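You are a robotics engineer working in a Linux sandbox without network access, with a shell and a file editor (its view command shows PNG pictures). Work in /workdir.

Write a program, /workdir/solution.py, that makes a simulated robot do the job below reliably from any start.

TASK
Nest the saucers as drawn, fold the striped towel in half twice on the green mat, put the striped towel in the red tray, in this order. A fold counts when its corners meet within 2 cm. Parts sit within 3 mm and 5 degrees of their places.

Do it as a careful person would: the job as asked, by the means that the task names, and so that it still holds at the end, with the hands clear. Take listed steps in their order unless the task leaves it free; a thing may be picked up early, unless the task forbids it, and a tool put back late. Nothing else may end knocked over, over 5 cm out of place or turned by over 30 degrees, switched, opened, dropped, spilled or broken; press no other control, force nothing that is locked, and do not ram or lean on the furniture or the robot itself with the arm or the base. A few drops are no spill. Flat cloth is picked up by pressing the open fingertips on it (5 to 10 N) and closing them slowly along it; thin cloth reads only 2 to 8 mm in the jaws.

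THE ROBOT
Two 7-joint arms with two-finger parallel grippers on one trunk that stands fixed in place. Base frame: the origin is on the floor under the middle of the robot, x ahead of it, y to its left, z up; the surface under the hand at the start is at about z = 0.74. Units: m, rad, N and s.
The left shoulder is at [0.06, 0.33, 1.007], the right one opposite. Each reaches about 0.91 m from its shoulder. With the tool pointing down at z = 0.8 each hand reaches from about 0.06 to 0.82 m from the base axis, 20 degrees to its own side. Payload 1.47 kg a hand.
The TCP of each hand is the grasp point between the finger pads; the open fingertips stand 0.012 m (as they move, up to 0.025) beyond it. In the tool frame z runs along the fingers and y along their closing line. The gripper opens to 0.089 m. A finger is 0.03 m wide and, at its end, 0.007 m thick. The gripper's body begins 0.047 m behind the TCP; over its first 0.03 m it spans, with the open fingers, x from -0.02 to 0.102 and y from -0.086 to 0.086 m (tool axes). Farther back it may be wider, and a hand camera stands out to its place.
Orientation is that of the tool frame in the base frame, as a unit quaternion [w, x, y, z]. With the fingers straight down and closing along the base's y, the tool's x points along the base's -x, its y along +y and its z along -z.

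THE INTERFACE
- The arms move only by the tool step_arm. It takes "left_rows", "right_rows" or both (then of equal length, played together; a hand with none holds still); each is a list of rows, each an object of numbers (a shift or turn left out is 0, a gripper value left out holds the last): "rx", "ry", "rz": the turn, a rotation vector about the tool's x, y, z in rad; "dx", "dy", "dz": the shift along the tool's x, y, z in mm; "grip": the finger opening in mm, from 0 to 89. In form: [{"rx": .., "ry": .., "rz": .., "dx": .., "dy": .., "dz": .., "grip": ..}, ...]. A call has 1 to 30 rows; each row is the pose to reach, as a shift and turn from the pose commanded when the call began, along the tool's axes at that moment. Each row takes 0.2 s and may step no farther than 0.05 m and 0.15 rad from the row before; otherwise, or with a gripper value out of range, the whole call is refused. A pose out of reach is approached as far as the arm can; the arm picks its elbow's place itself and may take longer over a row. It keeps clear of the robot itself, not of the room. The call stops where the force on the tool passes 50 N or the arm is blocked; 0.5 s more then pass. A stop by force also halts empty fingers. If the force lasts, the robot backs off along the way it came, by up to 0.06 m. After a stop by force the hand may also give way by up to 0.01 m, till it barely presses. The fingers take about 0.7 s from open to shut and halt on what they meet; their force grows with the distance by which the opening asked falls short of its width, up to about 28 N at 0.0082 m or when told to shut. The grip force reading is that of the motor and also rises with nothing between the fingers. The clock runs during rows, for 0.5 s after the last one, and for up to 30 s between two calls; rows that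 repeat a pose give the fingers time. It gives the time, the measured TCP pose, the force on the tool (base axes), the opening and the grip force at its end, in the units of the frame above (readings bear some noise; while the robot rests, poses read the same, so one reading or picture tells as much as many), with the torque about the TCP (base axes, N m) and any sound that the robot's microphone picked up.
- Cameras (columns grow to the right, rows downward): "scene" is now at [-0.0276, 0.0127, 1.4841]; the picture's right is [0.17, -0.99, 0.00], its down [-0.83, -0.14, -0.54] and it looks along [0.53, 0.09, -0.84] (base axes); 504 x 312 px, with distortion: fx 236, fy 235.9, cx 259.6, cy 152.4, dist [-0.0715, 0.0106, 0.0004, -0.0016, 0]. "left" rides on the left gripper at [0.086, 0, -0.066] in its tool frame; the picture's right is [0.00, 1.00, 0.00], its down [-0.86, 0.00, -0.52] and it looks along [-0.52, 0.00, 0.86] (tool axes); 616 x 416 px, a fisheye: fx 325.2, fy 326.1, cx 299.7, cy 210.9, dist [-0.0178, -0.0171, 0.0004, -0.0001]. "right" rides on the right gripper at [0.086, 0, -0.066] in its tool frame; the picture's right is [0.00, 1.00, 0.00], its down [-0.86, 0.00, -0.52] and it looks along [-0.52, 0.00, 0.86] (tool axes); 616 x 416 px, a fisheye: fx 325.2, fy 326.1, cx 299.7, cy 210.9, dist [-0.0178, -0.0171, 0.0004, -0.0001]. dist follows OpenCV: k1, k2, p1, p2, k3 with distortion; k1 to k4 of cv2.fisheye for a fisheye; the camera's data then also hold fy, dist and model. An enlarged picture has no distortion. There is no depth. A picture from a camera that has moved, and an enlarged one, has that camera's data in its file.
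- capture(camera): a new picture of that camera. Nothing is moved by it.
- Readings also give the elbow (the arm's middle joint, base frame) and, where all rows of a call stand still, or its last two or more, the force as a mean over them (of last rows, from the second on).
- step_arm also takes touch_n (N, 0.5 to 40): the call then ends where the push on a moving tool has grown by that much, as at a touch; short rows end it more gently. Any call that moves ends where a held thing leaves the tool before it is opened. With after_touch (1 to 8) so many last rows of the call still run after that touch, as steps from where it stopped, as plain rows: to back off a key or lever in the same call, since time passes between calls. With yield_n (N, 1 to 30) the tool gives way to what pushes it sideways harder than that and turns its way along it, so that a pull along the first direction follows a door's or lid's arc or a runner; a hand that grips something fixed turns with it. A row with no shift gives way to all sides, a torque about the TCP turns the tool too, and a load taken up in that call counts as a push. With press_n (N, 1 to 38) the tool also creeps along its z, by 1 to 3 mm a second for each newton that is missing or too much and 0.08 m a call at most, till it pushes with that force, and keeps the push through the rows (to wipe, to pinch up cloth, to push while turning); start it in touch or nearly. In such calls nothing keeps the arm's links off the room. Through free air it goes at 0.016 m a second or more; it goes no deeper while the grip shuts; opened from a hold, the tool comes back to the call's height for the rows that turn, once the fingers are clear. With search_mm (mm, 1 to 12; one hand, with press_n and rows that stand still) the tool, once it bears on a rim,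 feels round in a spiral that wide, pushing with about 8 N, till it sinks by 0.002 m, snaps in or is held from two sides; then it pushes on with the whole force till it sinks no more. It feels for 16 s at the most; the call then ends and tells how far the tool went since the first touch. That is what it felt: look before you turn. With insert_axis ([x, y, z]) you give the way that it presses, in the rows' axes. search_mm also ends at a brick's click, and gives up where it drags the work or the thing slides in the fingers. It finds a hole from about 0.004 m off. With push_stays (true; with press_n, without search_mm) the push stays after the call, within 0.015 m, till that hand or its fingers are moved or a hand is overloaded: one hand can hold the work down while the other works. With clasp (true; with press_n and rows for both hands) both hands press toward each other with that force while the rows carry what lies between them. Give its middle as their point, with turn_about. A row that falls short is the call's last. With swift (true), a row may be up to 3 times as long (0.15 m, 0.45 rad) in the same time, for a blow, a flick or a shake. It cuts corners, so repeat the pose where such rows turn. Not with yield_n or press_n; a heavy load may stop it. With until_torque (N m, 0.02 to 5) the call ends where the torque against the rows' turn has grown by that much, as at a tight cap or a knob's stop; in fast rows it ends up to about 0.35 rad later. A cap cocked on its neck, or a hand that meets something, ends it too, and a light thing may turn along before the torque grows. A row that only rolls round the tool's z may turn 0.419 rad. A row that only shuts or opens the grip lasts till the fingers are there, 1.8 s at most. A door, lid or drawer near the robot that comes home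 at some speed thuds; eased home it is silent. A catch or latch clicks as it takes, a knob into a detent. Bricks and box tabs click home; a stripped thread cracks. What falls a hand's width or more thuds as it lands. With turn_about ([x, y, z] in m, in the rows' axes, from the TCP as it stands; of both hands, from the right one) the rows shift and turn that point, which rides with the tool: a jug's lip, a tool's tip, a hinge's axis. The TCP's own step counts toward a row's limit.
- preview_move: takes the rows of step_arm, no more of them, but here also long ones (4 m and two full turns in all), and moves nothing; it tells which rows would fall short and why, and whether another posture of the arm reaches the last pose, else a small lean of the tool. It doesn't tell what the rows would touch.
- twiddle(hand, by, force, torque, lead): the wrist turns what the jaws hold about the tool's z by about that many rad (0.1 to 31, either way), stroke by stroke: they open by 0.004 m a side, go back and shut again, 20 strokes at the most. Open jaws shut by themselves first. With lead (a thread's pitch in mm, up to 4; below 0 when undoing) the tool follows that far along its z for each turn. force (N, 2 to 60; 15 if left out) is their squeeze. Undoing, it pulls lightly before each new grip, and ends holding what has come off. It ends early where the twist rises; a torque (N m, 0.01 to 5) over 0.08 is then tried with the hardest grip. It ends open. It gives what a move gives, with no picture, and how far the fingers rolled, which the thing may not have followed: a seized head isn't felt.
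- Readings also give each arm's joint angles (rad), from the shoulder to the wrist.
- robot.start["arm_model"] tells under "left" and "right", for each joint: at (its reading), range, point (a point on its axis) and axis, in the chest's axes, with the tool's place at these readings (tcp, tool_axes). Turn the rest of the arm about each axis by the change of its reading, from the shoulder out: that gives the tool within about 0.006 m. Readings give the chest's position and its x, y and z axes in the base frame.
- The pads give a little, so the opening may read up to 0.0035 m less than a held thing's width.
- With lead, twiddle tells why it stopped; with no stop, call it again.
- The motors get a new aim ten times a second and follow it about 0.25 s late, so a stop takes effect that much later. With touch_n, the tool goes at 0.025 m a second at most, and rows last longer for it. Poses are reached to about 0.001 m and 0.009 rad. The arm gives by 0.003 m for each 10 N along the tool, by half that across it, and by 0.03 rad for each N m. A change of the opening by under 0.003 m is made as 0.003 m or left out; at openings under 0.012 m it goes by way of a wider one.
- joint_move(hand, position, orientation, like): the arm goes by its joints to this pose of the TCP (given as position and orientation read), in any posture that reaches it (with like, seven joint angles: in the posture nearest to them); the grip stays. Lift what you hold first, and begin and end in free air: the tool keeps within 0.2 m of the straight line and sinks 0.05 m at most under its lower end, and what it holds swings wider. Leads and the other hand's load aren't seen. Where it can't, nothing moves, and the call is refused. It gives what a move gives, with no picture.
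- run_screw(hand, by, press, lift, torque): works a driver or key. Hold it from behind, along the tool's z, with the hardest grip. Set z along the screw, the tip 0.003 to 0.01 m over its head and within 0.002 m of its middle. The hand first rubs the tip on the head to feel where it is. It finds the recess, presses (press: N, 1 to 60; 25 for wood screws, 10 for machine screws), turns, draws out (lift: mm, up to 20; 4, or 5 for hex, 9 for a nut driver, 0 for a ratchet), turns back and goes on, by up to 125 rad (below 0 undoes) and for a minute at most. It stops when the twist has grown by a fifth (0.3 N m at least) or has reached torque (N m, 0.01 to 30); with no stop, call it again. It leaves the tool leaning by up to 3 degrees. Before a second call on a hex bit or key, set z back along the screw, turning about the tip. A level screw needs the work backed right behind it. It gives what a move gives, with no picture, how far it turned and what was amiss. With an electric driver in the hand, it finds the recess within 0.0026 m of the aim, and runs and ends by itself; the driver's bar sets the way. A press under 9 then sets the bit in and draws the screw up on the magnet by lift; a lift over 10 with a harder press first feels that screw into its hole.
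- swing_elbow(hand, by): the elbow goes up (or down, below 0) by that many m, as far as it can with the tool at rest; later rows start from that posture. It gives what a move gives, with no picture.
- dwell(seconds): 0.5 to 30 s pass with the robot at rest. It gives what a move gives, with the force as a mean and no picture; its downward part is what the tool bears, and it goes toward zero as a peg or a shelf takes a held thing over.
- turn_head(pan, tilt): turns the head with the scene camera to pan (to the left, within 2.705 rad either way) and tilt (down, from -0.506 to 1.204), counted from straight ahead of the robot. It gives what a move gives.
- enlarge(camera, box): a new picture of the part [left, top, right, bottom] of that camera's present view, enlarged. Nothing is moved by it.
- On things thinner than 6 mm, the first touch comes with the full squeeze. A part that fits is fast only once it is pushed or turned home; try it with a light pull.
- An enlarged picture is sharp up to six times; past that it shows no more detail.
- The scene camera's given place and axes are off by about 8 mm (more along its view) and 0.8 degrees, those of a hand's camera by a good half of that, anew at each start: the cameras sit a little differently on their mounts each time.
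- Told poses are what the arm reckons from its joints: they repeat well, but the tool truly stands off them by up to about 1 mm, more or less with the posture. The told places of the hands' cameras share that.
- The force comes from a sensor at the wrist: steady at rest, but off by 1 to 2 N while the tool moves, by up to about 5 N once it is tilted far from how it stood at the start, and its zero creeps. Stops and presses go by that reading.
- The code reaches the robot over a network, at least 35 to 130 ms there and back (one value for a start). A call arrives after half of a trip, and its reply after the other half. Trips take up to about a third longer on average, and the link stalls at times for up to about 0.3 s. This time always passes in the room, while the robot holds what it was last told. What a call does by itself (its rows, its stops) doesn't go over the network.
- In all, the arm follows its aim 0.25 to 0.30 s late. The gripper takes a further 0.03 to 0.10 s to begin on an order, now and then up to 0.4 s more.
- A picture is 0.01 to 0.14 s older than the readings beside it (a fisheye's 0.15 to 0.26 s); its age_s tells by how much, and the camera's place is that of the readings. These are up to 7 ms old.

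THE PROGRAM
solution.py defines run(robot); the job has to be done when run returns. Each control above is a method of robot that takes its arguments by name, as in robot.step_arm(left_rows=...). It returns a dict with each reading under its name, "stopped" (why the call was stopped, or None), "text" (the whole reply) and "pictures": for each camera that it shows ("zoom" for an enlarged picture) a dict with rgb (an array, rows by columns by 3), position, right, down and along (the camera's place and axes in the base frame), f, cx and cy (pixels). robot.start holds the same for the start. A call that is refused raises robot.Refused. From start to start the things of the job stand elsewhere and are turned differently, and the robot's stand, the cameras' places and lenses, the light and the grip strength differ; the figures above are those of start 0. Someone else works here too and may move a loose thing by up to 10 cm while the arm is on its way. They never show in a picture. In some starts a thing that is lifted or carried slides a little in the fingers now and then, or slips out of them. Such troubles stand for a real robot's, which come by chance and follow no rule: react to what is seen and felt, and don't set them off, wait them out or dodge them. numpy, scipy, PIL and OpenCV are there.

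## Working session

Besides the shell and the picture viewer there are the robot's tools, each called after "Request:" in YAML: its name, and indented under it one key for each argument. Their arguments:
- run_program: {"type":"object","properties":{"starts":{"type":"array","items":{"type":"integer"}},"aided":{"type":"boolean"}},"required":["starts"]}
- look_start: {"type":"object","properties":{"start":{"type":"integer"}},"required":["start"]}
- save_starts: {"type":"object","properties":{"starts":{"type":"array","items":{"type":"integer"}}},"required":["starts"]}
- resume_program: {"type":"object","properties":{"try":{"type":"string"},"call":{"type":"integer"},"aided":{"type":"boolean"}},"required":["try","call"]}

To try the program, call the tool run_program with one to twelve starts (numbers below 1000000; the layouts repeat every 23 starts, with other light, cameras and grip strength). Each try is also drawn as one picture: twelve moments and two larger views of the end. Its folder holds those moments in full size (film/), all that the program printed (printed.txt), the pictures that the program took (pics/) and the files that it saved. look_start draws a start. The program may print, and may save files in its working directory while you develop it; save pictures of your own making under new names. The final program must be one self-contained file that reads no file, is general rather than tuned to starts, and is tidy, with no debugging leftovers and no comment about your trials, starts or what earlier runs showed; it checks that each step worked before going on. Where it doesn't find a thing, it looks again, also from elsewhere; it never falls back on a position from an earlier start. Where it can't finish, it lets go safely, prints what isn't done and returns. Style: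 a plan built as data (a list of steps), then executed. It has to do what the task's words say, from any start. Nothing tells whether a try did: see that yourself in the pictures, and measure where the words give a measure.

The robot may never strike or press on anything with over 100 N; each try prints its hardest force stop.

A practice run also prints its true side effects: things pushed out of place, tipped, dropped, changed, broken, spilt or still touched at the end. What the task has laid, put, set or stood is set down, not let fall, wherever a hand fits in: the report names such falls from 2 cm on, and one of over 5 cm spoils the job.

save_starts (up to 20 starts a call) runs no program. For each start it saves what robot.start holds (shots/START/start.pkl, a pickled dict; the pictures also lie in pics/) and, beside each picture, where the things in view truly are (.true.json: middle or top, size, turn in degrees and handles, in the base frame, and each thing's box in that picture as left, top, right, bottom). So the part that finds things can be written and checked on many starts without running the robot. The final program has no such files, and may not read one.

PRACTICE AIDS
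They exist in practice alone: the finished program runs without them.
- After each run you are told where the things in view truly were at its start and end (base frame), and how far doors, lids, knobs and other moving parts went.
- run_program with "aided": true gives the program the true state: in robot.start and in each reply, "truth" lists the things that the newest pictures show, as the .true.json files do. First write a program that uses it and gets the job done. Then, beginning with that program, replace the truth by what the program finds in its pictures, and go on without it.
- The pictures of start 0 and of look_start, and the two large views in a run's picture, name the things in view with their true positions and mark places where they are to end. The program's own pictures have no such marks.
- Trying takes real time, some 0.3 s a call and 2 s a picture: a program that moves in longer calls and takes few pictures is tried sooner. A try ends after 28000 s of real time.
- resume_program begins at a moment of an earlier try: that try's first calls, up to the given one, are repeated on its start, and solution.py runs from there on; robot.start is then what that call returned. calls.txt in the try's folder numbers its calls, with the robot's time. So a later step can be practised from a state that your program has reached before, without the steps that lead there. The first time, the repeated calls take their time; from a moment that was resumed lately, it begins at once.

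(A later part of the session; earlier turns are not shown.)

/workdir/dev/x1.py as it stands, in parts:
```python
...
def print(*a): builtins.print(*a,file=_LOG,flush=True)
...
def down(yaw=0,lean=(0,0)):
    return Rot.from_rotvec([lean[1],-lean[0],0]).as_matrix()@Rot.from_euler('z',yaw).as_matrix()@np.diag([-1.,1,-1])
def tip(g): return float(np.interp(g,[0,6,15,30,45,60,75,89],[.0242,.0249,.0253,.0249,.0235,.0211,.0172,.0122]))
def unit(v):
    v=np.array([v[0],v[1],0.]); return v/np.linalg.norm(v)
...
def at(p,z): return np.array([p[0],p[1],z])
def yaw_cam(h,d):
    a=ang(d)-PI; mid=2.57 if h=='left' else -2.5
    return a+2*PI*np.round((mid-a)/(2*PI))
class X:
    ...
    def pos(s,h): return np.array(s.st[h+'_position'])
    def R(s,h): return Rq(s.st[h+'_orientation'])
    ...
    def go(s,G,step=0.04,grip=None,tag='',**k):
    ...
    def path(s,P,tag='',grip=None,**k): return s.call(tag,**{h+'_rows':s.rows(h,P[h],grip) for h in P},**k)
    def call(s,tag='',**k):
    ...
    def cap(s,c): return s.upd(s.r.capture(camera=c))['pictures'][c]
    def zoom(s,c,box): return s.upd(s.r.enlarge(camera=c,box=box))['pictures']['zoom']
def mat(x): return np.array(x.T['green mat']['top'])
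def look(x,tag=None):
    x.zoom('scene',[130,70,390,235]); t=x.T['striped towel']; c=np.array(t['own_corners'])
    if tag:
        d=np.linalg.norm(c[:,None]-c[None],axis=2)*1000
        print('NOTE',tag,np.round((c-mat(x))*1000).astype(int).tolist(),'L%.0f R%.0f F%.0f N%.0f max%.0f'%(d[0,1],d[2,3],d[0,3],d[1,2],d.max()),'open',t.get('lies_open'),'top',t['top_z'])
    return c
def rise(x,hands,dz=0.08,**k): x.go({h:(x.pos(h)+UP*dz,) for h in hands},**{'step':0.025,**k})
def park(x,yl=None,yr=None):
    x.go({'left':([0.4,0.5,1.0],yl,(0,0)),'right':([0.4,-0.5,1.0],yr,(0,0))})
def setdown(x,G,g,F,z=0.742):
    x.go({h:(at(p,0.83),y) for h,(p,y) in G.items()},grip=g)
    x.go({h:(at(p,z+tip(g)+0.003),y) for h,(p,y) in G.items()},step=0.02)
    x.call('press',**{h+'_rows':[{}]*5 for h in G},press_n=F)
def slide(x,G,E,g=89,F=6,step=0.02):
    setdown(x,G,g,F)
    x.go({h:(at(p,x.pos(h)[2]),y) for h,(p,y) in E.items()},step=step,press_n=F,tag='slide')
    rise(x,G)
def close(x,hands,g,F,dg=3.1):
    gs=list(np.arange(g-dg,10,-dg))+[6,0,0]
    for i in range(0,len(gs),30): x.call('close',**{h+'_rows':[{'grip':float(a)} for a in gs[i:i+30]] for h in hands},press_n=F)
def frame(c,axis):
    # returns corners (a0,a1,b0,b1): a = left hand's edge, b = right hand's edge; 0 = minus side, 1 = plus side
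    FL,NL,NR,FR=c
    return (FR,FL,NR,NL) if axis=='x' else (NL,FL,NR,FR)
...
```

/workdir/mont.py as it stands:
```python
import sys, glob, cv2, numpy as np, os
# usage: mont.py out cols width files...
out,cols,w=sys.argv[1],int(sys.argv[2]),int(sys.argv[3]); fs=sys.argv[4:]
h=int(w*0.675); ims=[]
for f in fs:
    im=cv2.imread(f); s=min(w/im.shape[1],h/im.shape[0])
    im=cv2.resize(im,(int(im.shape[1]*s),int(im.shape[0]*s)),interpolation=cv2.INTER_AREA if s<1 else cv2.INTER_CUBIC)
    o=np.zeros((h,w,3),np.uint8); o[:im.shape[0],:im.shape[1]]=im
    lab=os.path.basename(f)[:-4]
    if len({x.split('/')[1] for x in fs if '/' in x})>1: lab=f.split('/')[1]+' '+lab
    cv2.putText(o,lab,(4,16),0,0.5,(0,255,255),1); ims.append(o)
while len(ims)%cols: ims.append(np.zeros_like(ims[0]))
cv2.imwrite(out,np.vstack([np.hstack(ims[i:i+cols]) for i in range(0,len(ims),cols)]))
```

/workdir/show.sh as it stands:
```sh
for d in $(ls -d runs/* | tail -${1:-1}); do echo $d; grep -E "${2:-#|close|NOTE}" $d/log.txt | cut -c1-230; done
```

```bash
cd /workdir; cat >> dev/x1.py <<'E'
def pinch(x,G,g=44,F=6,z=0.742,dg=3.1):
    setdown(x,G,g,F,z); close(x,G,g,F,dg)
    o=[x.st[h+'_opening'] for h in G]
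    x.go({h:(at(x.pos(h),0.81),) for h in G},step=0.01,grip=0)
    print('NOTE pinch',o,[(x.st[h+'_opening'],x.st[h+'_finger_force']) for h in G])
def lay(x,G,d,half,end,run,lean=0.0,zl=0.770,drag=0.0,tag='',pics=False,og=25):
    # end: where the fold ends along d, from the pinch
    P={h:x.pos(h) for h in G}; top=0.741+half+0.013+0.012
    def pose(s,z,a=0): return {h:(at(P[h]+d*s,z),G[h][1],-d[:2]*a) for h in G}
    x.go(pose(end-drag-run,top),step=0.012,tag='lift'); look(x,tag+' hang')
    if pics:
        for h in G: x.cap(h)
    pts=[pose(end-drag-run+run*t,zl+(top-zl)*(1-t),lean*t) for t in np.linspace(0,1,27)[1:]]
    pts+=[pose(end-drag*(1-t),zl,lean) for t in (.33,.66,1)]
    x.path({h:[p[h] for p in pts] for h in G},'lay'); look(x,tag+' laid')
    if pics:
        for h in G: x.cap(h)
    x.call('open',**{h+'_rows':[{'grip':og}]*2 for h in G})
    x.go({h:(x.pos(h)-x.R(h)[:,2]*0.07,) for h in G},step=0.015)
    if pics:
        for h in G: x.cap(h)
    return look(x,tag+' free')
E
cat > dev/e16.py <<'E'
def run(robot):
    x=X(robot); x.cap('scene')
    c=look(x,'flat'); a0,a1,b0,b1=frame(c,'x'); u=unit(a1+b1-a0-b0); e=unit(a0+a1-b0-b1)
    G={'left':((a0+a1)/2-e*0.025,yaw_cam('left',e)),'right':((b0+b1)/2+e*0.025,yaw_cam('right',-e))}
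    park(x,G['left'][1],G['right'][1]); pinch(x,G)
    c=lay(x,G,u,0.21,0.105,0.22,lean=0.4,tag='f1',pics=True)
    park(x,yaw_cam('left',u),yaw_cam('right',-u)); FL,NL,NR,FR=look(x,'f1 clear')
    e=unit(FL+FR-NL-NR); u=np.array([-e[1],e[0],0]); o=(FL+FR+NL+NR)/4
    G={'left':(o+u*0.18,yaw_cam('left',u)),'right':(o+u*0.025,yaw_cam('right',-u))}
    pinch(x,G,z=0.744); look(x,'p2')
    c=lay(x,G,-e,0.15,0.075,0.16,lean=0.4,tag='f2',pics=True)
    park(x); look(x,'end')
E
cat dev/x1.py dev/e16.py > solution.py
```

```text
(no output)
```

Request:
resume_program:
  try: "018_start6"
  call: 12
  aided: true

```text
start 6: the program ran to its end; ended at 112 s after 46 calls; force stops 0; side effects: none; picture: runs/022_start6/film.png
truly, at the start (base frame, m): blue mixing saucer middle [0.29, -0.413, 0.753], turned 78.0 degrees; green mixing saucer middle [0.463, -0.311, 0.755], turned -106.0 degrees; yellow mixing saucer middle [0.37, -0.28, 0.755], turned -143.0 degrees; orange mixing saucer middle [0.528, -0.409, 0.754], turned 123.0 degrees; red mixing saucer middle [0.392, -0.403, 0.755], turned 78.0 degrees; saucer lid middle [0.248, -0.294, 0.76], turned 140.0 degrees; striped towel middle [0.306, 0.424, 0.728], its own corners [[0.482, 0.558, 0.664], [0.184, 0.556, 0.632], [0.178, 0.246, 0.684], [0.431, 0.212, 0.744]], 78% lying open; green mat top [0.425, 0.05, 0.74], turned -90.0 degrees; linen tray top [0.625, 0.425, 0.744], turned -90.0 degrees; saucer board middle [0.425, -0.305, 0.743], turned -90.0 degrees; saucer stand middle [0.555, -0.257, 0.753], turned -90.0 degrees; red tray middle [0.625, 0.425, 0.752], turned -90.0 degrees
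truly, at the end (base frame, m): blue mixing saucer middle [0.29, -0.413, 0.753], turned 78.0 degrees; green mixing saucer middle [0.463, -0.311, 0.755], turned -106.0 degrees; yellow mixing saucer middle [0.37, -0.28, 0.755], turned -143.0 degrees; orange mixing saucer middle [0.528, -0.409, 0.754], turned 123.0 degrees; red mixing saucer middle [0.392, -0.403, 0.755], turned 78.0 degrees; saucer lid middle [0.248, -0.294, 0.76], turned 140.0 degrees; striped towel middle [0.407, 0.068, 0.749], its own corners [[0.529, 0.022, 0.741], [0.441, 0.016, 0.741], [0.471, -0.031, 0.741], [0.488, -0.034, 0.746]], 30% lying open; green mat top [0.425, 0.05, 0.74], turned -90.0 degrees; linen tray top [0.625, 0.425, 0.744], turned -90.0 degrees; saucer board middle [0.425, -0.305, 0.743], turned -90.0 degrees; red tray middle [0.625, 0.425, 0.752], turned -90.0 degrees; saucer stand middle [0.555, -0.257, 0.753], turned -90.0 degrees
```

```bash
cd /workdir; sh show.sh 1 "#|NOTE"; d=$(ls -d runs/* | tail -1); python3 mont.py v_a.png 5 400 $(ls $d/pics/*.png | tail -21 | grep -v -E "XXX" | tail -20)
```

```text
runs/022_start6
NOTE flat [[108, 221, 1], [-186, 191, 1], [-144, -224, 2], [150, -199, 4]] L296 R295 F422 N417 max515 open 1.0 top 0.744
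NOTE pinch [0.0024, 0.0024] [(0.0024, 27.6), (0.0024, 27.8)]
NOTE f1 hang [[146, -95, 15], [-151, -126, 15], [-150, -127, 15], [141, -120, 21]] L299 R291 F26 N1 max299 open 0.07 top 0.965
NOTE f1 laid [[144, -86, 1], [-153, -113, 1], [-154, -115, 3], [143, -80, 6]] L298 R299 F8 N3 max299 open 0.51 top 0.761
NOTE f1 free [[144, -86, 1], [-153, -113, 1], [-154, -115, 4], [143, -80, 6]] L298 R299 F8 N4 max299 open 0.52 top 0.756
NOTE f1 clear [[144, -86, 1], [-153, -113, 1], [-154, -115, 4], [143, -80, 6]] L298 R299 F8 N4 max299 open 0.52 top 0.756
NOTE pinch [0.0084, 0.0024] [(0.0032, 27.6), (0.0024, 25.6)]
NOTE p2 [[128, -74, 1], [-139, -99, 1], [-126, -107, 3], [117, -75, 6]] L268 R245 F12 N15 max268 open 0.44 top 0.798
NOTE f2 hang [[98, -45, 1], [17, -34, 1], [58, -87, 19], [90, -76, 16]] L82 R34 F35 N69 max86 open 0.13 top 0.906
NOTE f2 laid [[102, -26, 1], [16, -34, 1], [46, -81, 1], [60, -84, 5]] L86 R15 F72 N56 max86 open 0.28 top 0.768
NOTE f2 free [[104, -28, 1], [16, -34, 1], [46, -81, 1], [63, -84, 6]] L88 R18 F70 N56 max88 open 0.3 top 0.775
NOTE end [[104, -28, 1], [16, -34, 1], [46, -81, 1], [63, -84, 6]] L88 R18 F70 N56 max88 open 0.3 top 0.775
```

View /workdir/v_a.png

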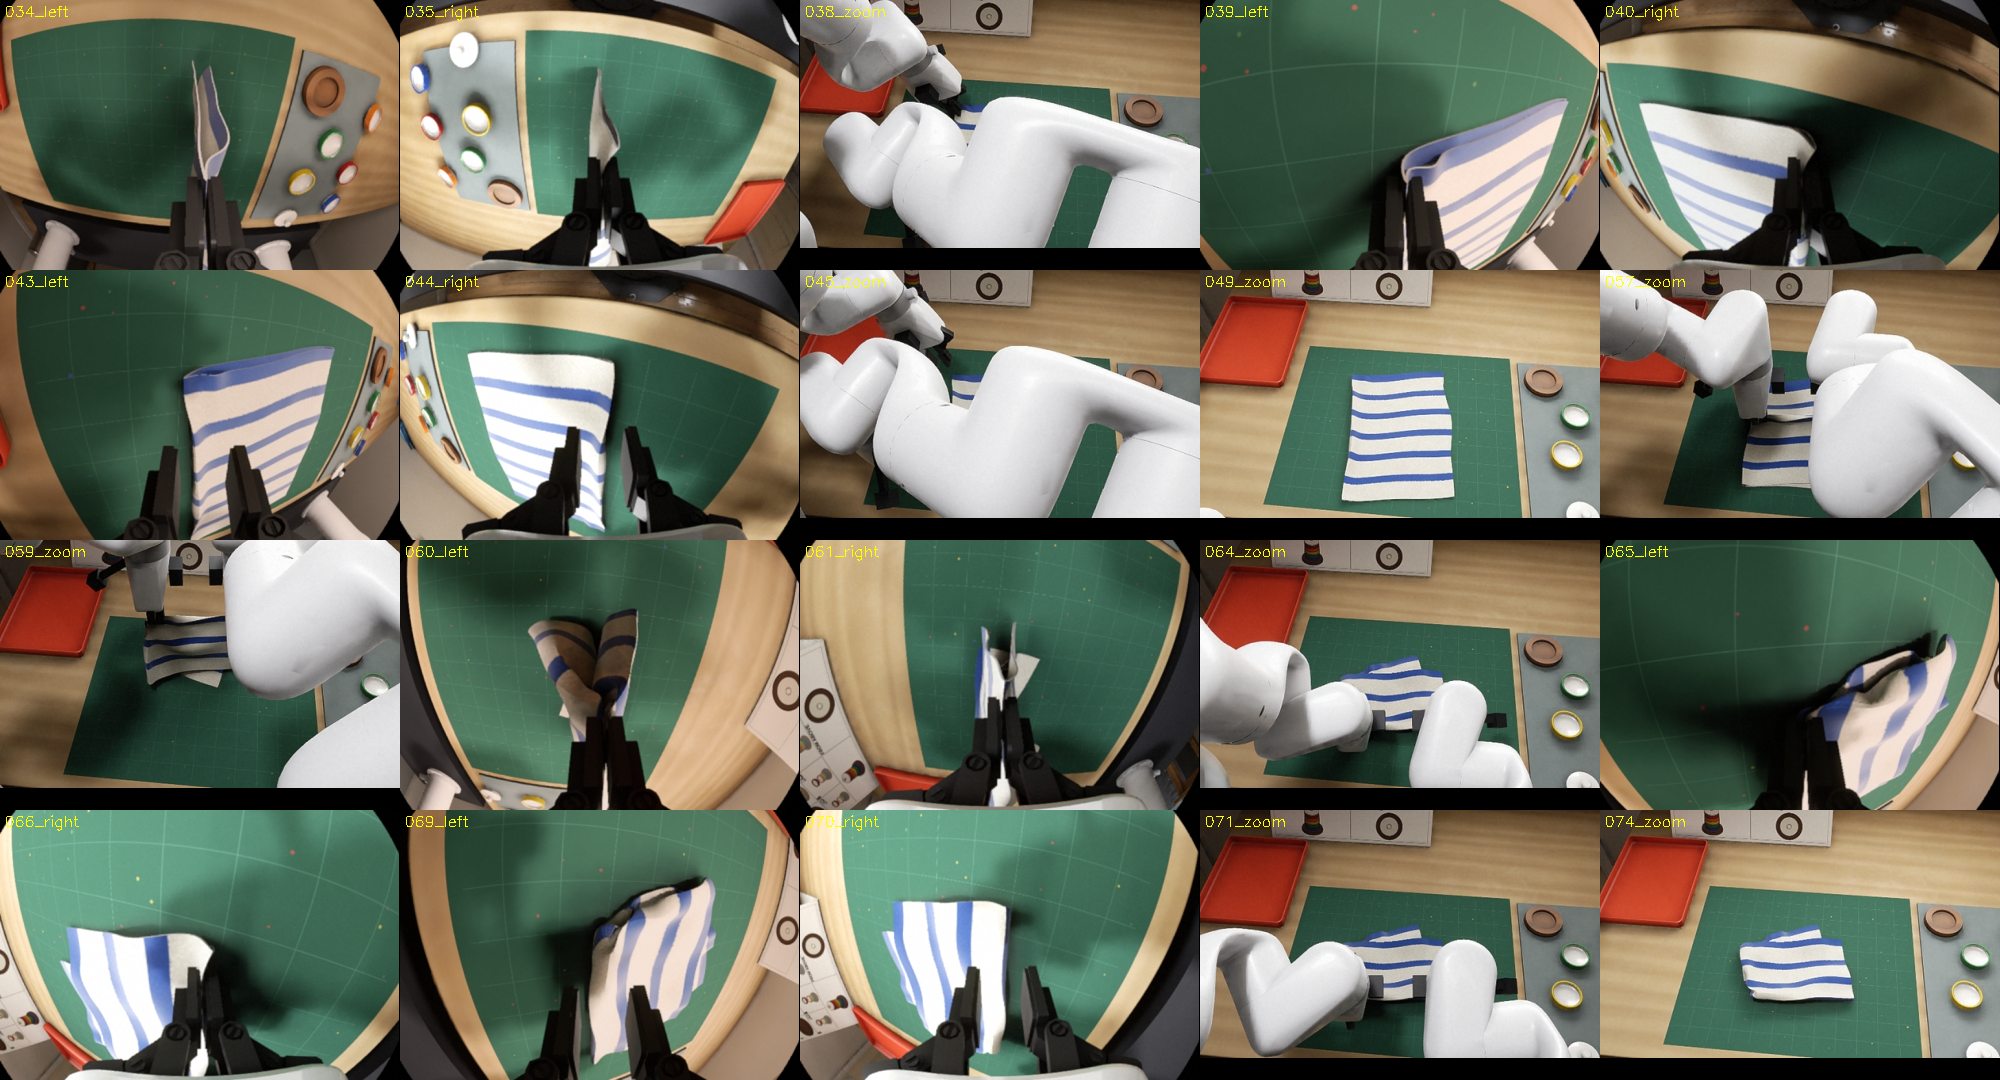

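```bash
cd /workdir; sed -n 26,33p runs/022_start6/calls.txt; cat >> dev/x1.py <<'E'
def strip(c):
    FL,NL,NR,FR=c; e=unit(FL+FR-NL-NR); u=np.array([-e[1],e[0],0]); return (FL+FR+NL+NR)/4,e,u
def reflat2(x,w=0.205,F=6):
    for k,extra in ((1,0.025),(-1,0)):
        c=look(x); o,e,u=strip(c); E=(c[0]+c[3])/2 if k>0 else (c[1]+c[2])/2
        goal=(mat(x)-E)@e*k+0.15+extra
        G={'left':(E-e*k*0.035+u*(w-0.03),yaw_cam('left',u)),'right':(E-e*k*0.035+u*0.03,yaw_cam('right',-u))}
        slide(x,G,{h:(p+e*k*max(goal,0.01),y) for h,(p,y) in G.items()},g=30,step=0.015,F=F)
E
cat > dev/e17.py <<'E'
def run(robot):
    x=X(robot); x.cap('scene'); c=look(x,'f1')
    for g,F,dg,ins in TESTS:
        o,e,u=strip(c)
        G={'right':(o+u*ins/1000,yaw_cam('right',-u))}
        x.go({'left':(at(o+u*0.25,0.9),)})
        setdown(x,G,g,F,0.744)
        gs=list(np.arange(g-dg,10,-dg))+[6,0,0]; k=len(gs)//3
        for part in (gs[:k],gs[k:2*k],gs[2*k:]):
            x.call('cl',right_rows=[{'grip':float(a)} for a in part],press_n=F); x.zoom('right',[200,190,400,340])
        op=x.st['right_opening']
        x.go({h:(at(x.pos(h),0.80),) for h in G},step=0.01,grip=0); x.zoom('right',[200,190,400,340])
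        print('NOTE g',g,'F',F,dg,'ins',ins,'op',op,x.st['right_opening'],x.st['right_finger_force']); look(x,'  up')
        x.go({h:(at(x.pos(h),0.776),) for h in G},step=0.01); x.call('open',**{h+'_rows':[{'grip':40}]*2 for h in G}); rise(x,G,0.05)
        reflat2(x); c=look(x,'  reflat')
TESTS=[(44,6,3.1,18),(44,10,3.1,18),(52,7,3.1,18),(66,7,3.1,18),(74,7,3.1,18),(38,7,3.1,18)]
E
cat dev/x1.py dev/e17.py > solution.py
```

```text
26 62.4 s step_arm
27 62.5 s enlarge
28 62.6 s capture
29 62.7 s capture
30 64.1 s step_arm
31 65.9 s step_arm
32 66.0 s capture
33 66.1 s capture
```

```bash
cd /workdir; cat runs/022_start6/calls.txt | sed -n 33,42p; grep -n -E "NOTE|lay |open " runs/022_start6/log.txt | cut -c1-60 | head -14
```

```text
33 66.1 s capture
34 66.2 s enlarge
35 71.2 s step_arm
36 75.0 s step_arm
37 75.1 s enlarge
38 78.5 s step_arm
39 79.7 s step_arm
40 81.8 s step_arm
41 92.6 s step_arm
42 94.2 s step_arm
1:NOTE flat [[108, 221, 1], [-186, 191, 1], [-144, -224, 2],
16:NOTE pinch [0.0024, 0.0024] [(0.0024, 27.6), (0.0024, 27.
19:NOTE f1 hang [[146, -95, 15], [-151, -126, 15], [-150, -1
20:62.4 lay left [0.5177, 0.1644, 0.7708] F [0.0, -0.3, 0.4]
21:62.4 lay right [0.2752, 0.1417, 0.7704] F [0.2, -0.3, -0.
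22:NOTE f1 laid [[144, -86, 1], [-153, -113, 1], [-154, -115
23:64.1 open left [0.5178, 0.1644, 0.7709] F [0.0, -0.2, 0.2
24:64.1 open right [0.2752, 0.1417, 0.7705] F [0.1, -0.1, -0
27:NOTE f1 free [[144, -86, 1], [-153, -113, 1], [-154, -115
32:NOTE f1 clear [[144, -86, 1], [-153, -113, 1], [-154, -11
43:NOTE pinch [0.0084, 0.0024] [(0.0032, 27.6), (0.0024, 25.
44:NOTE p2 [[128, -74, 1], [-139, -99, 1], [-126, -107, 3], 
47:NOTE f2 hang [[98, -45, 1], [17, -34, 1], [58, -87, 19], 
48:104.0 lay left [0.327, 0.1217, 0.7699] F [0.7, -2.4, 2.4]
```

Request:
resume_program:
  try: "022_start6"
  call: 37
  aided: true

```text
start 6: the program ran to its end; ended at 306 s after 176 calls; force stops 0; side effects: none; picture: runs/023_start6/film.png
truly, at the start (base frame, m): blue mixing saucer middle [0.29, -0.413, 0.753], turned 78.0 degrees; green mixing saucer middle [0.463, -0.311, 0.755], turned -106.0 degrees; yellow mixing saucer middle [0.37, -0.28, 0.755], turned -143.0 degrees; orange mixing saucer middle [0.528, -0.409, 0.754], turned 123.0 degrees; red mixing saucer middle [0.392, -0.403, 0.755], turned 78.0 degrees; saucer lid middle [0.248, -0.294, 0.76], turned 140.0 degrees; striped towel middle [0.306, 0.424, 0.728], its own corners [[0.482, 0.558, 0.664], [0.184, 0.556, 0.632], [0.178, 0.246, 0.684], [0.431, 0.212, 0.744]], 78% lying open; green mat top [0.425, 0.05, 0.74], turned -90.0 degrees; linen tray top [0.625, 0.425, 0.744], turned -90.0 degrees; saucer board middle [0.425, -0.305, 0.743], turned -90.0 degrees; saucer stand middle [0.555, -0.257, 0.753], turned -90.0 degrees; red tray middle [0.625, 0.425, 0.752], turned -90.0 degrees
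truly, at the end (base frame, m): blue mixing saucer middle [0.29, -0.413, 0.753], turned 78.0 degrees; green mixing saucer middle [0.463, -0.311, 0.755], turned -106.0 degrees; yellow mixing saucer middle [0.37, -0.28, 0.755], turned -143.0 degrees; red mixing saucer middle [0.392, -0.403, 0.755], turned 78.0 degrees; saucer lid middle [0.248, -0.294, 0.76], turned 140.0 degrees; striped towel middle [0.405, 0.079, 0.743], its own corners [[0.533, -0.044, 0.741], [0.243, 0.016, 0.741], [0.288, -0.031, 0.742], [0.494, -0.052, 0.745]], 52% lying open; green mat top [0.425, 0.05, 0.74], turned -90.0 degrees; linen tray top [0.625, 0.425, 0.744], turned -90.0 degrees; saucer board middle [0.425, -0.305, 0.743], turned -90.0 degrees; saucer stand middle [0.555, -0.257, 0.753], turned -90.0 degrees; red tray middle [0.625, 0.425, 0.752], turned -90.0 degrees
```

```bash
cd /workdir; sh show.sh 1 "#|NOTE"; d=$(ls -d runs/* | tail -1); cat > hz.py <<'E'
import sys,glob,json,cv2,numpy as np
# hand zooms of a run -> montage
d,cols,w=sys.argv[1],int(sys.argv[2]),int(sys.argv[3])
ims=[]
for f in sorted(glob.glob(d+'/pics/*zoom.png')):
    im=cv2.imread(f)
    if im.shape[1]>600:
        im=cv2.resize(im,(w,w),interpolation=cv2.INTER_AREA); cv2.putText(im,f.split('/')[-1][:3],(4,16),0,0.5,(0,255,255),1); ims.append(im)
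while len(ims)%cols: ims.append(np.zeros_like(ims[0]))
cv2.imwrite('v_a.png',np.vstack([np.hstack(ims[i:i+cols]) for i in range(0,len(ims),cols)]))
E
python3 hz.py $d 8 250
```

```text
runs/023_start6
NOTE f1 [[144, -86, 1], [-153, -113, 1], [-154, -115, 4], [143, -80, 6]] L298 R299 F8 N4 max299 open 0.52 top 0.756
NOTE g 44 F 6 3.1 ins 18 op 0.0024 0.0024 25.4
NOTE   up [[140, -89, 1], [-147, -116, 1], [-123, -130, 2], [118, -98, 5]] L288 R243 F24 N28 max288 open 0.51 top 0.787
NOTE   reflat [[148, -88, 1], [-150, -106, 1], [-128, -121, 2], [127, -97, 5]] L299 R256 F23 N27 max299 open 0.52 top 0.769
NOTE g 44 F 10 3.1 ins 18 op 0.0052 0.0036 28.1
NOTE   up [[121, -109, 1], [-123, -122, 1], [-98, -134, 1], [83, -117, 5]] L244 R182 F39 N28 max244 open 0.46 top 0.8
NOTE   reflat [[139, -100, 1], [-160, -93, 1], [-141, -109, 2], [109, -110, 5]] L299 R250 F32 N25 max299 open 0.51 top 0.768
NOTE g 52 F 7 3.1 ins 18 op 0.0076 0.0036 27.7
NOTE   up [[105, -118, 1], [-130, -109, 1], [-105, -125, 2], [66, -124, 5]] L235 R171 F40 N30 max235 open 0.46 top 0.806
NOTE   reflat [[126, -106, 1], [-169, -60, 1], [-151, -81, 2], [89, -115, 5]] L299 R242 F38 N28 max299 open 0.52 top 0.771
NOTE g 66 F 7 3.1 ins 18 op 0.0064 0.0036 28.4
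NOTE   up [[89, -117, 1], [-148, -75, 1], [-113, -101, 2], [53, -119, 2]] L241 R167 F36 N44 max241 open 0.47 top 0.813
NOTE   reflat [[107, -111, 1], [-178, -19, 1], [-154, -53, 2], [73, -115, 4]] L299 R235 F34 N42 max299 open 0.52 top 0.773
NOTE g 74 F 7 3.1 ins 18 op 0.004 0.0036 27.0
NOTE   up [[52, -121, 1], [-143, -51, 1], [-108, -82, 1], [16, -115, 2]] L207 R128 F37 N47 max207 open 0.44 top 0.826
NOTE   reflat [[105, -89, 1], [-189, -40, 1], [-155, -75, 3], [74, -97, 5]] L298 R230 F32 N49 max298 open 0.53 top 0.769
NOTE g 38 F 7 3.1 ins 18 op 0.0044 0.0044 17.2
NOTE   up [[99, -91, 1], [-184, -44, 1], [-130, -90, 1], [61, -100, 5]] L287 R191 F39 N71 max287 open 0.51 top 0.795
NOTE   reflat [[108, -94, 1], [-182, -34, 1], [-137, -81, 2], [69, -102, 5]] L296 R207 F40 N65 max296 open 0.52 top 0.761
```

View /workdir/v_a.png

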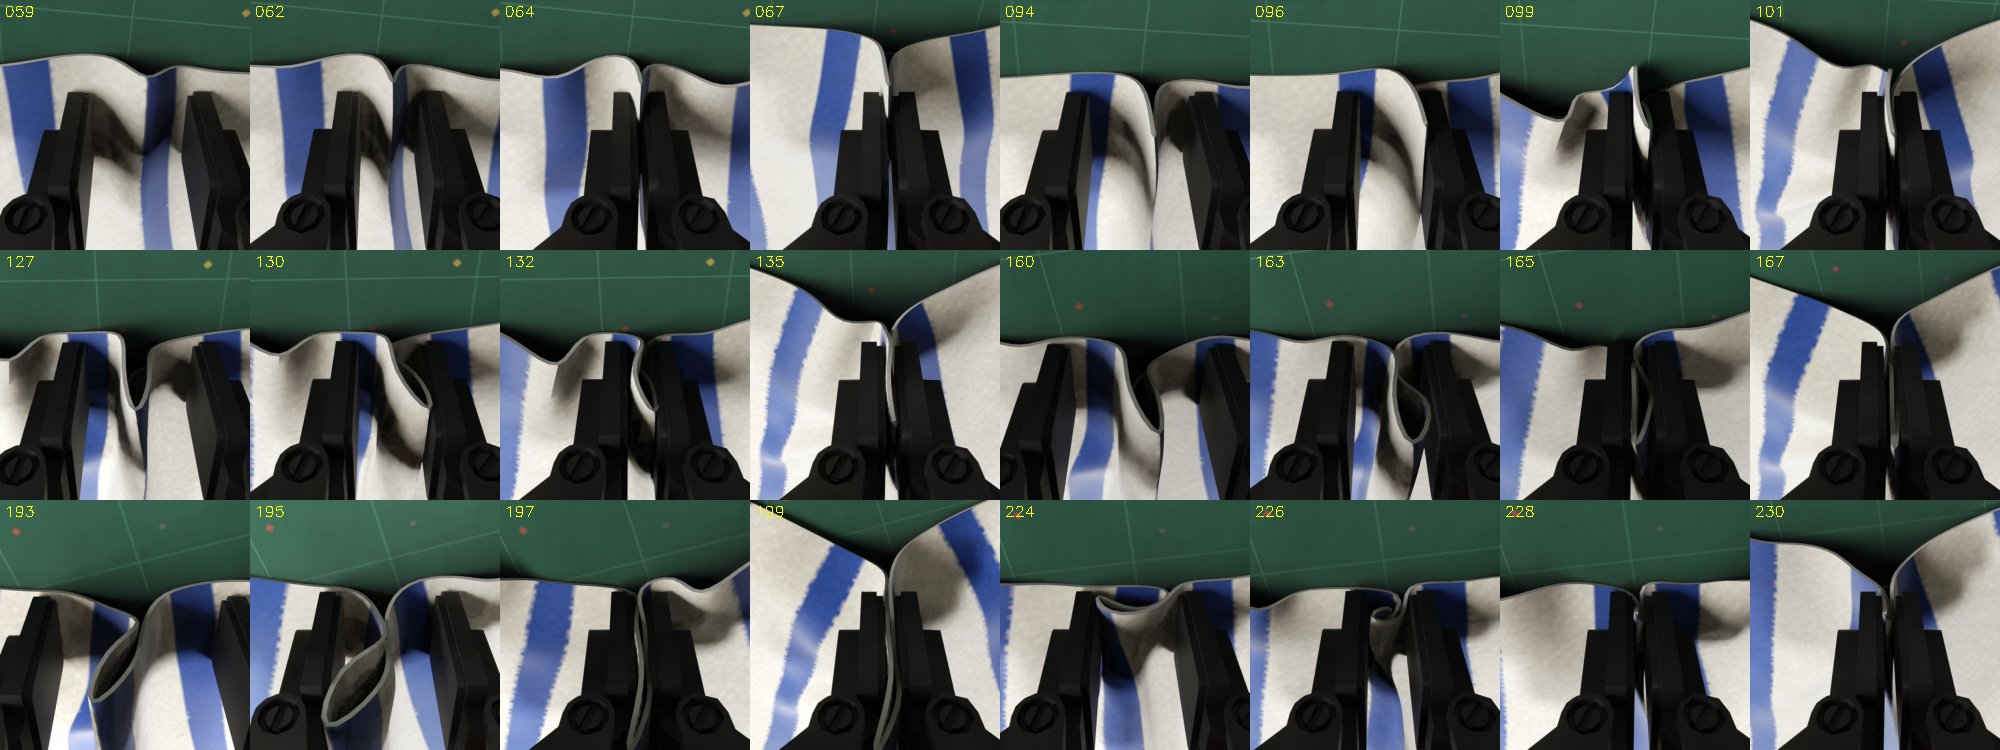

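```bash
cd /workdir; cat >> dev/x1.py <<'E'
def stretch2(x,ins=0.045,F=6):
    c=look(x); o,e,u=strip(c); A=(c[0]+c[3])/2; B=(c[1]+c[2])/2
    miss=0.30-min(np.linalg.norm(c[0]-c[1]),np.linalg.norm(c[2]-c[3])); sh=(mat(x)-o)@e
    G={'left':(A-e*0.05+u*ins,yaw_cam('left',u)),'right':(B+e*0.05+u*ins,yaw_cam('right',-u))}
    slide(x,G,{h:(p+e*(sh+k*(miss/2+0.004)),y) for k,(h,(p,y)) in zip((1,-1),G.items())},g=10,step=0.005,F=F)
E
cat > dev/e17.py <<'E'
def run(robot):
    x=X(robot); x.cap('scene'); c=look(x,'f1')
    for g,F,dg,ins in TESTS:
        o,e,u=strip(c)
        G={'right':(o+u*ins/1000,yaw_cam('right',-u))}
        x.go({'left':(at(o+u*0.3,0.9),)})
        setdown(x,G,g,F,0.744)
        gs=list(np.arange(g-dg,10,-dg))+[6,0,0]; k=len(gs)//2
        for part in (gs[:k],gs[k:]):
            x.call('cl',right_rows=[{'grip':float(a)} for a in part],press_n=F)
            if part[-1]>0: x.zoom('right',[200,150,400,320])
        op=x.st['right_opening']
        x.go({h:(at(x.pos(h),0.80),) for h in G},step=0.01,grip=0); x.zoom('right',[200,150,400,320])
        print('NOTE g',g,'F',F,dg,'ins',ins,'op',op,x.st['right_opening'],x.st['right_finger_force']); look(x,'  up')
        x.go({h:(at(x.pos(h),0.776),) for h in G},step=0.01); x.call('open',**{h+'_rows':[{'grip':40}]*2 for h in G}); rise(x,G,0.05)
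        x.go({'right':(at(o-e*0.12,0.86),)})
        stretch2(x); c=look(x,'  reflat')
TESTS=[(44,10,3.1,35),(44,15,3.1,35),(44,6,3.1,35),(52,10,3.1,35),(60,10,3.1,35),(44,20,3.1,35),(44,10,7,35),(44,10,3.1,50)]
E
cat dev/x1.py dev/e17.py > solution.py
```

```text
(no output)
```

Request:
resume_program:
  try: "022_start6"
  call: 37
  aided: true

```text
start 6: the program ran to its end; ended at 331 s after 170 calls; force stops 0; side effects: none; picture: runs/024_start6/film.png
truly, at the start (base frame, m): blue mixing saucer middle [0.29, -0.413, 0.753], turned 78.0 degrees; green mixing saucer middle [0.463, -0.311, 0.755], turned -106.0 degrees; yellow mixing saucer middle [0.37, -0.28, 0.755], turned -143.0 degrees; orange mixing saucer middle [0.528, -0.409, 0.754], turned 123.0 degrees; red mixing saucer middle [0.392, -0.403, 0.755], turned 78.0 degrees; saucer lid middle [0.248, -0.294, 0.76], turned 140.0 degrees; striped towel middle [0.306, 0.424, 0.728], its own corners [[0.482, 0.558, 0.664], [0.184, 0.556, 0.632], [0.178, 0.246, 0.684], [0.431, 0.212, 0.744]], 78% lying open; green mat top [0.425, 0.05, 0.74], turned -90.0 degrees; linen tray top [0.625, 0.425, 0.744], turned -90.0 degrees; saucer board middle [0.425, -0.305, 0.743], turned -90.0 degrees; saucer stand middle [0.555, -0.257, 0.753], turned -90.0 degrees; red tray middle [0.625, 0.425, 0.752], turned -90.0 degrees
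truly, at the end (base frame, m): blue mixing saucer middle [0.29, -0.413, 0.753], turned 78.0 degrees; green mixing saucer middle [0.463, -0.311, 0.755], turned -106.0 degrees; yellow mixing saucer middle [0.37, -0.28, 0.755], turned -143.0 degrees; orange mixing saucer middle [0.528, -0.409, 0.754], turned 123.0 degrees; red mixing saucer middle [0.392, -0.403, 0.755], turned 78.0 degrees; saucer lid middle [0.248, -0.294, 0.76], turned 140.0 degrees; striped towel middle [0.431, -0.01, 0.742], its own corners [[0.586, -0.091, 0.741], [0.289, -0.105, 0.741], [0.303, -0.138, 0.742], [0.594, -0.107, 0.744]], 54% lying open; green mat top [0.425, 0.05, 0.74], turned -90.0 degrees; linen tray top [0.625, 0.425, 0.744], turned -90.0 degrees; saucer stand middle [0.555, -0.257, 0.753], turned -90.0 degrees; saucer board middle [0.425, -0.305, 0.743], turned -90.0 degrees; saucer leaflet middle [0.879, 0.215, 0.873], turned -90.0 degrees
```

```bash
cd /workdir; sh show.sh 1 "#|NOTE"; d=$(ls -d runs/* | tail -1); python3 hz.py $d 8 250
```

```text
runs/024_start6
NOTE f1 [[144, -86, 1], [-153, -113, 1], [-154, -115, 4], [143, -80, 6]] L298 R299 F8 N4 max299 open 0.52 top 0.756
NOTE g 44 F 10 3.1 ins 35 op 0.002 0.002 28.1
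NOTE   up [[141, -87, 1], [-141, -118, 1], [-122, -129, 2], [120, -96, 5]] L284 R244 F23 N22 max284 open 0.5 top 0.787
NOTE   reflat [[153, -86, 1], [-145, -117, 1], [-136, -127, 2], [157, -87, 6]] L300 R296 F6 N13 max304 open 0.52 top 0.756
NOTE g 44 F 15 3.1 ins 35 op 0.006 0.002 27.8
NOTE   up [[150, -88, 1], [-134, -121, 1], [-109, -137, 2], [133, -101, 5]] L286 R245 F22 N30 max286 open 0.52 top 0.782
NOTE   reflat [[159, -87, 1], [-138, -120, 1], [-121, -142, 2], [169, -88, 4]] L299 R295 F10 N28 max309 open 0.54 top 0.755
NOTE g 44 F 6 3.1 ins 35 op 0.002 0.002 27.9
NOTE   up [[155, -89, 1], [-130, -123, 1], [-95, -148, 2], [139, -107, 4]] L287 R238 F24 N43 max287 open 0.52 top 0.787
NOTE   reflat [[161, -88, 1], [-136, -122, 1], [-119, -149, 2], [172, -95, 4]] L299 R296 F13 N32 max309 open 0.54 top 0.755
NOTE g 52 F 10 3.1 ins 35 op 0.0084 0.0044 16.9
NOTE   up [[141, -104, 1], [-91, -135, 1], [-75, -162, 2], [143, -116, 4]] L234 R223 F13 N31 max235 open 0.48 top 0.788
NOTE   reflat [[167, -96, 1], [-128, -135, 1], [-117, -161, 2], [172, -107, 4]] L298 R294 F12 N28 max301 open 0.54 top 0.755
NOTE g 60 F 10 3.1 ins 35 op 0.0064 0.0036 28.1
NOTE   up [[132, -123, 1], [-96, -143, 1], [-68, -169, 2], [129, -135, 4]] L229 R200 F13 N38 max229 open 0.47 top 0.796
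NOTE   reflat [[161, -116, 1], [-135, -137, 1], [-118, -167, 2], [171, -124, 4]] L297 R292 F13 N34 max306 open 0.54 top 0.756
NOTE g 44 F 20 3.1 ins 35 op 0.0068 0.002 27.9
NOTE   up [[158, -118, 1], [-125, -141, 1], [-95, -172, 3], [147, -139, 3]] L284 R244 F24 N43 max284 open 0.52 top 0.781
NOTE   reflat [[164, -116, 1], [-134, -137, 1], [-125, -170, 2], [167, -134, 3]] L299 R294 F18 N34 max301 open 0.55 top 0.756
NOTE g 44 F 10 7 ins 35 op 0.0036 0.0036 4.9
NOTE   up [[143, -134, 1], [-110, -151, 1], [-96, -181, 2], [140, -154, 3]] L254 R238 F20 N33 max254 open 0.49 top 0.785
NOTE   reflat [[162, -130, 1], [-135, -147, 1], [-127, -178, 2], [166, -149, 3]] L297 R294 F20 N32 max301 open 0.55 top 0.756
NOTE g 44 F 10 3.1 ins 50 op 0.0068 0.0036 27.7
NOTE   up [[139, -146, 1], [-109, -161, 1], [-89, -193, 2], [137, -166, 3]] L248 R228 F20 N38 max248 open 0.49 top 0.786
NOTE   reflat [[161, -141, 1], [-136, -155, 1], [-122, -188, 2], [169, -157, 4]] L297 R293 F18 N36 max305 open 0.54 top 0.756
```

View /workdir/v_a.png

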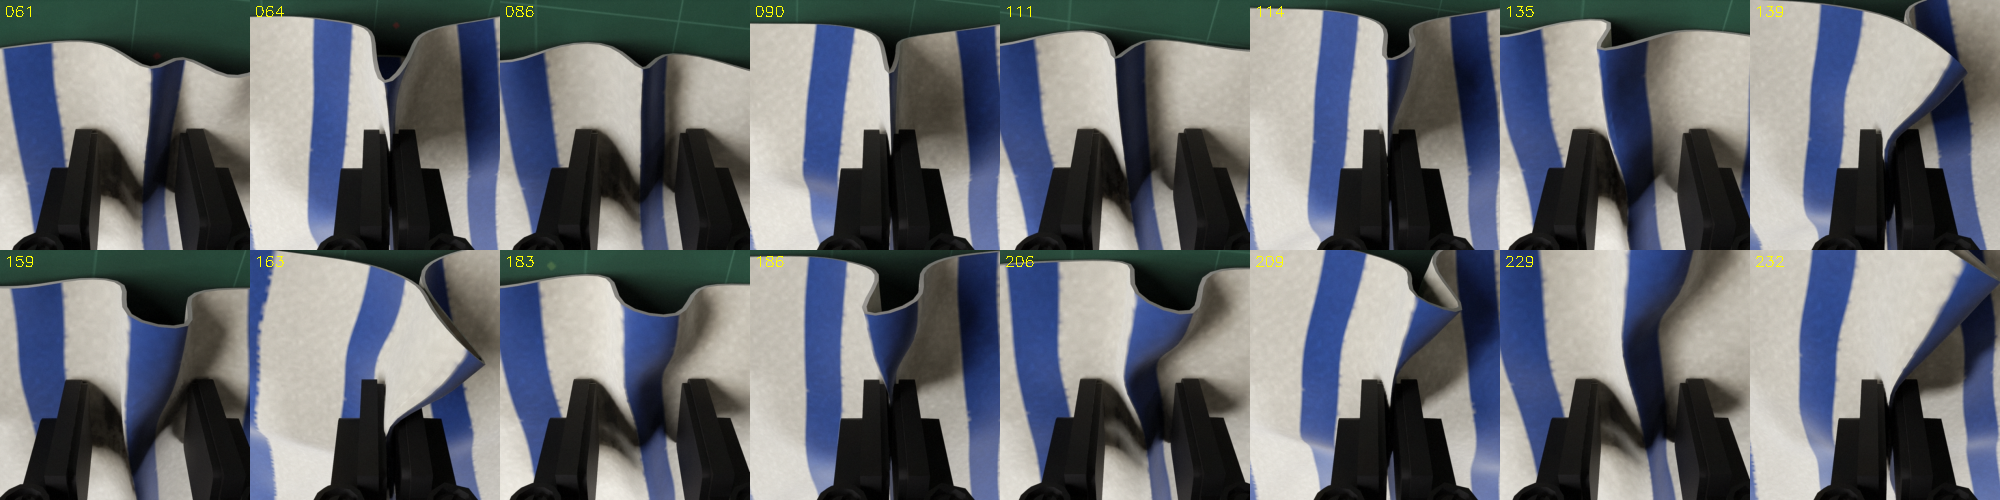

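```bash
cd /workdir; cat > dev/cam.py <<'E'
import numpy as np, cv2, json
def load(f):
    j=json.load(open(f[:-4]+'.json')); j['rgb']=cv2.imread(f)[:,:,::-1].copy(); return j
def project(c,P):
    P=np.asarray(P,float); d=P-np.array(c['position']); X=d@np.array(c['right']); Y=d@np.array(c['down']); Z=d@np.array(c['along'])
    Z=np.maximum(Z,1e-6); a,b=X/Z,Y/Z; k=c.get('dist')
    if k is not None and c.get('model')=='fisheye':
        r=np.hypot(a,b)+1e-12; t=np.arctan(r); s=t*(1+k[0]*t**2+k[1]*t**4+k[2]*t**6+k[3]*t**8)/r; a,b=a*s,b*s
    elif k is not None:
        r2=a*a+b*b; s=1+k[0]*r2+k[1]*r2**2+k[4]*r2**3
        a,b=a*s+2*k[2]*a*b+k[3]*(r2+2*a*a),b*s+k[2]*(r2+2*b*b)+2*k[3]*a*b
    return np.stack([c['f']*a+c['cx'],c.get('fy',c['f'])*b+c['cy']],-1)
def ortho(c,o,hx,hy,z=0.741,res=0.001):
    xs=o[0]+hx-np.arange(int(2*hx/res))*res; ys=o[1]+hy-np.arange(int(2*hy/res))*res
    P=np.stack(np.broadcast_arrays(xs[:,None],ys[None],z),-1); uv=project(c,P).astype(np.float32)
    return cv2.remap(c['rgb'],uv[...,0],uv[...,1],cv2.INTER_CUBIC)
E
python3 - <<'E'
import sys; sys.path.insert(0,'dev')
from cam import *
import glob
ims=[]
for f,o in (('runs/018_start6/pics/016_zoom.png',(0.425,0.05)),('runs/018_start9/pics/014_zoom.png',(0.475,-0.1)),('runs/018_start5/pics/014_zoom.png',(0.425,-0.05)),('runs/018_start16/pics/015_zoom.png',(0.475,-0.1)),(sorted(glob.glob('runs/021_start6/pics/*zoom.png'))[-1],(0.425,0.05)),('runs/022_start6/pics/049_zoom.png',(0.425,0.05))):
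    c=load(f); ims.append(ortho(c,o,0.22,0.27))
print({k:v for k,v in c.items() if k!='rgb'})
cv2.imwrite('v_a.png',np.vstack([np.hstack(ims[:3]),np.hstack(ims[3:])])[:,:,::-1])
E
```

```text
{'position': [-0.0237, 0.0077, 1.4878], 'right': [0.0992, -0.9951, 0.0], 'down': [-0.8099, -0.0807, -0.581], 'along': [0.5782, 0.0577, -0.8139], 'f': 521.4, 'cx': 250.4, 'cy': 156.1, 'age_s': 0.028}
```

View /workdir/v_a.png

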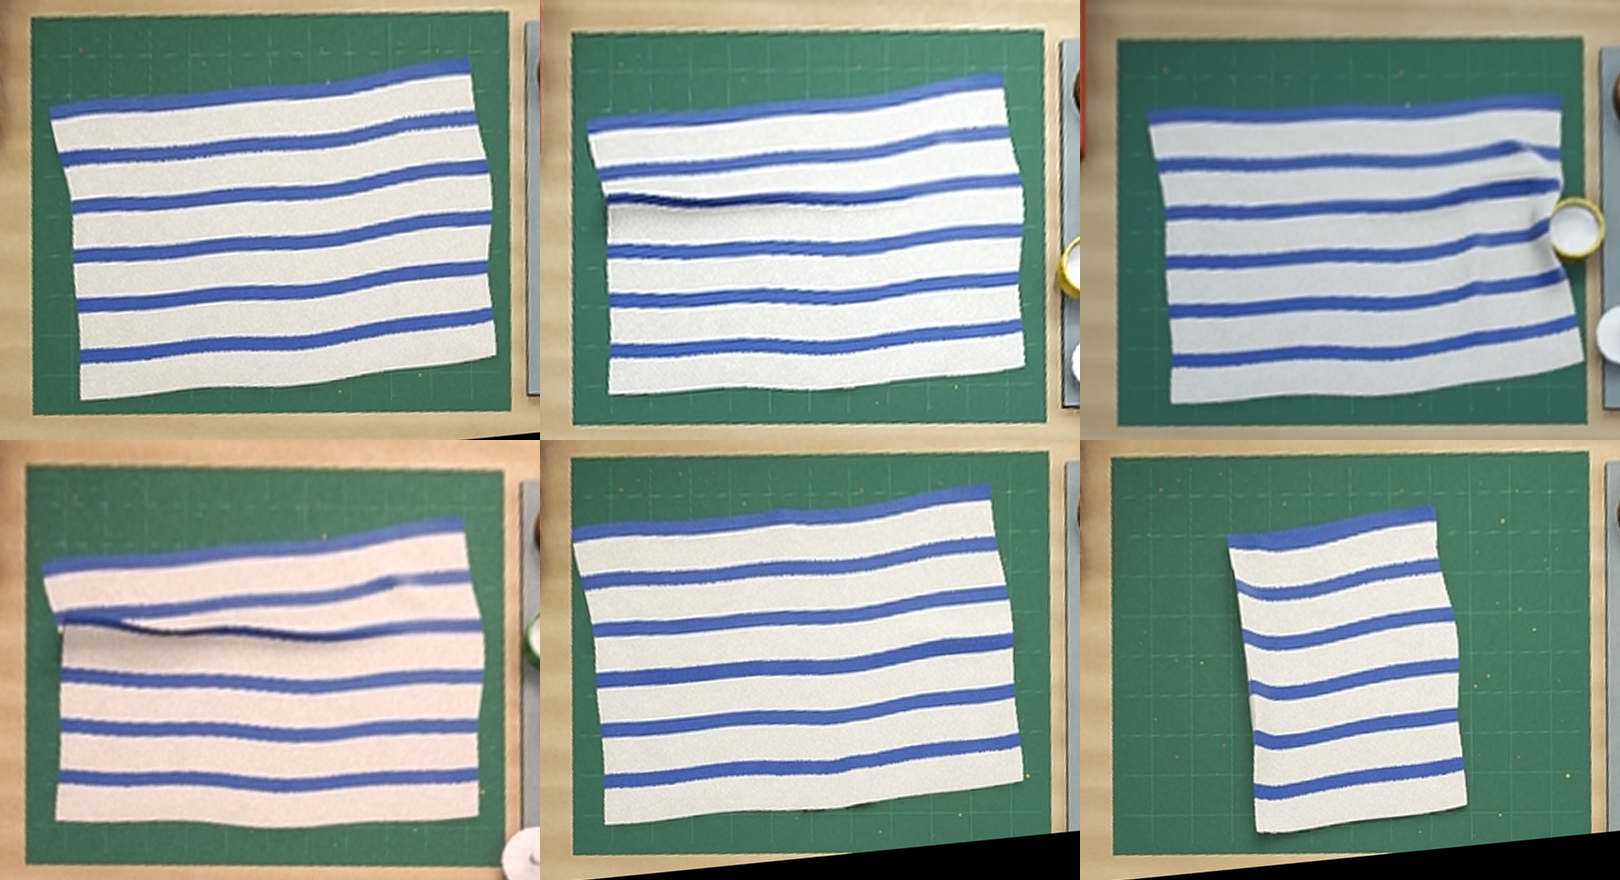

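```bash
cd /workdir; python3 - <<'E'
s=open('dev/x1.py').read()
s=s[:s.index('def setdown')]+'''def setdown(x,G,g,F,z=0.742):
    G={h:(v[0],v[1],np.array(v[2][:2]) if len(v)>2 else np.zeros(2)) for h,v in G.items()}
    def pose(v,up):
        R=down(v[1],v[2]); return (at(v[0],z+0.015*np.linalg.norm(v[2]))-R[:,2]*tip(g)+UP*up,v[1],v[2])
    x.go({h:pose(v,0.06) for h,v in G.items()},grip=g)
    x.go({h:pose(v,0.003) for h,v in G.items()},step=0.02)
    x.call('press',**{h+'_rows':[{}]*5 for h in G},press_n=F)
'''+s[s.index('def slide'):]
s=s.replace("G[h][1],-d[:2]*a)","G[h][1],-d[:2]*a+(np.array(G[h][2][:2]) if len(G[h])>2 else 0))")
open('dev/x1.py','w').write(s)
E
cat > dev/e18.py <<'E'
def run(robot):
    x=X(robot); x.cap('scene')
    c=look(x,'flat'); a0,a1,b0,b1=frame(c,'y'); e=unit(a1+b1-a0-b0); u=unit(a0+a1-b0-b1)
    G={'left':((a0+a1)/2-u*0.025,yaw_cam('left',u)),'right':((b0+b1)/2+u*0.025,yaw_cam('right',-u))}
    park(x,G['left'][1],G['right'][1]); pinch(x,G)
    c=lay(x,G,-e,0.15,0.11,0.16,lean=0.4,tag='f1')
    park(x,yaw_cam('left',e),yaw_cam('right',-e)); FL,NL,NR,FR=look(x,'f1 clear')
    u=unit(FL+NL-FR-NR); e=np.array([u[1],-u[0],0]); o=(FL+FR+NL+NR)/4
    G={'left':(o-e*0.010,yaw_cam('left',e),-e*0.1),'right':(o-e*0.135,yaw_cam('right',-e),e*0.05)}
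    setdown(x,G,44,6,0.743); x.cap('left');x.cap('right'); close(x,G,44,6); x.cap('left');x.cap('right')
    x.go({h:(at(x.pos(h),0.81),) for h in G},step=0.01,grip=0,tag='close up'); x.cap('left');x.cap('right'); look(x,'p2')
    c=lay(x,G,u,0.21,0.105,0.22,lean=0.4,tag='f2',pics=True)
    park(x); look(x,'end')
E
cat dev/x1.py dev/e18.py > solution.py
```

```text
(no output)
```

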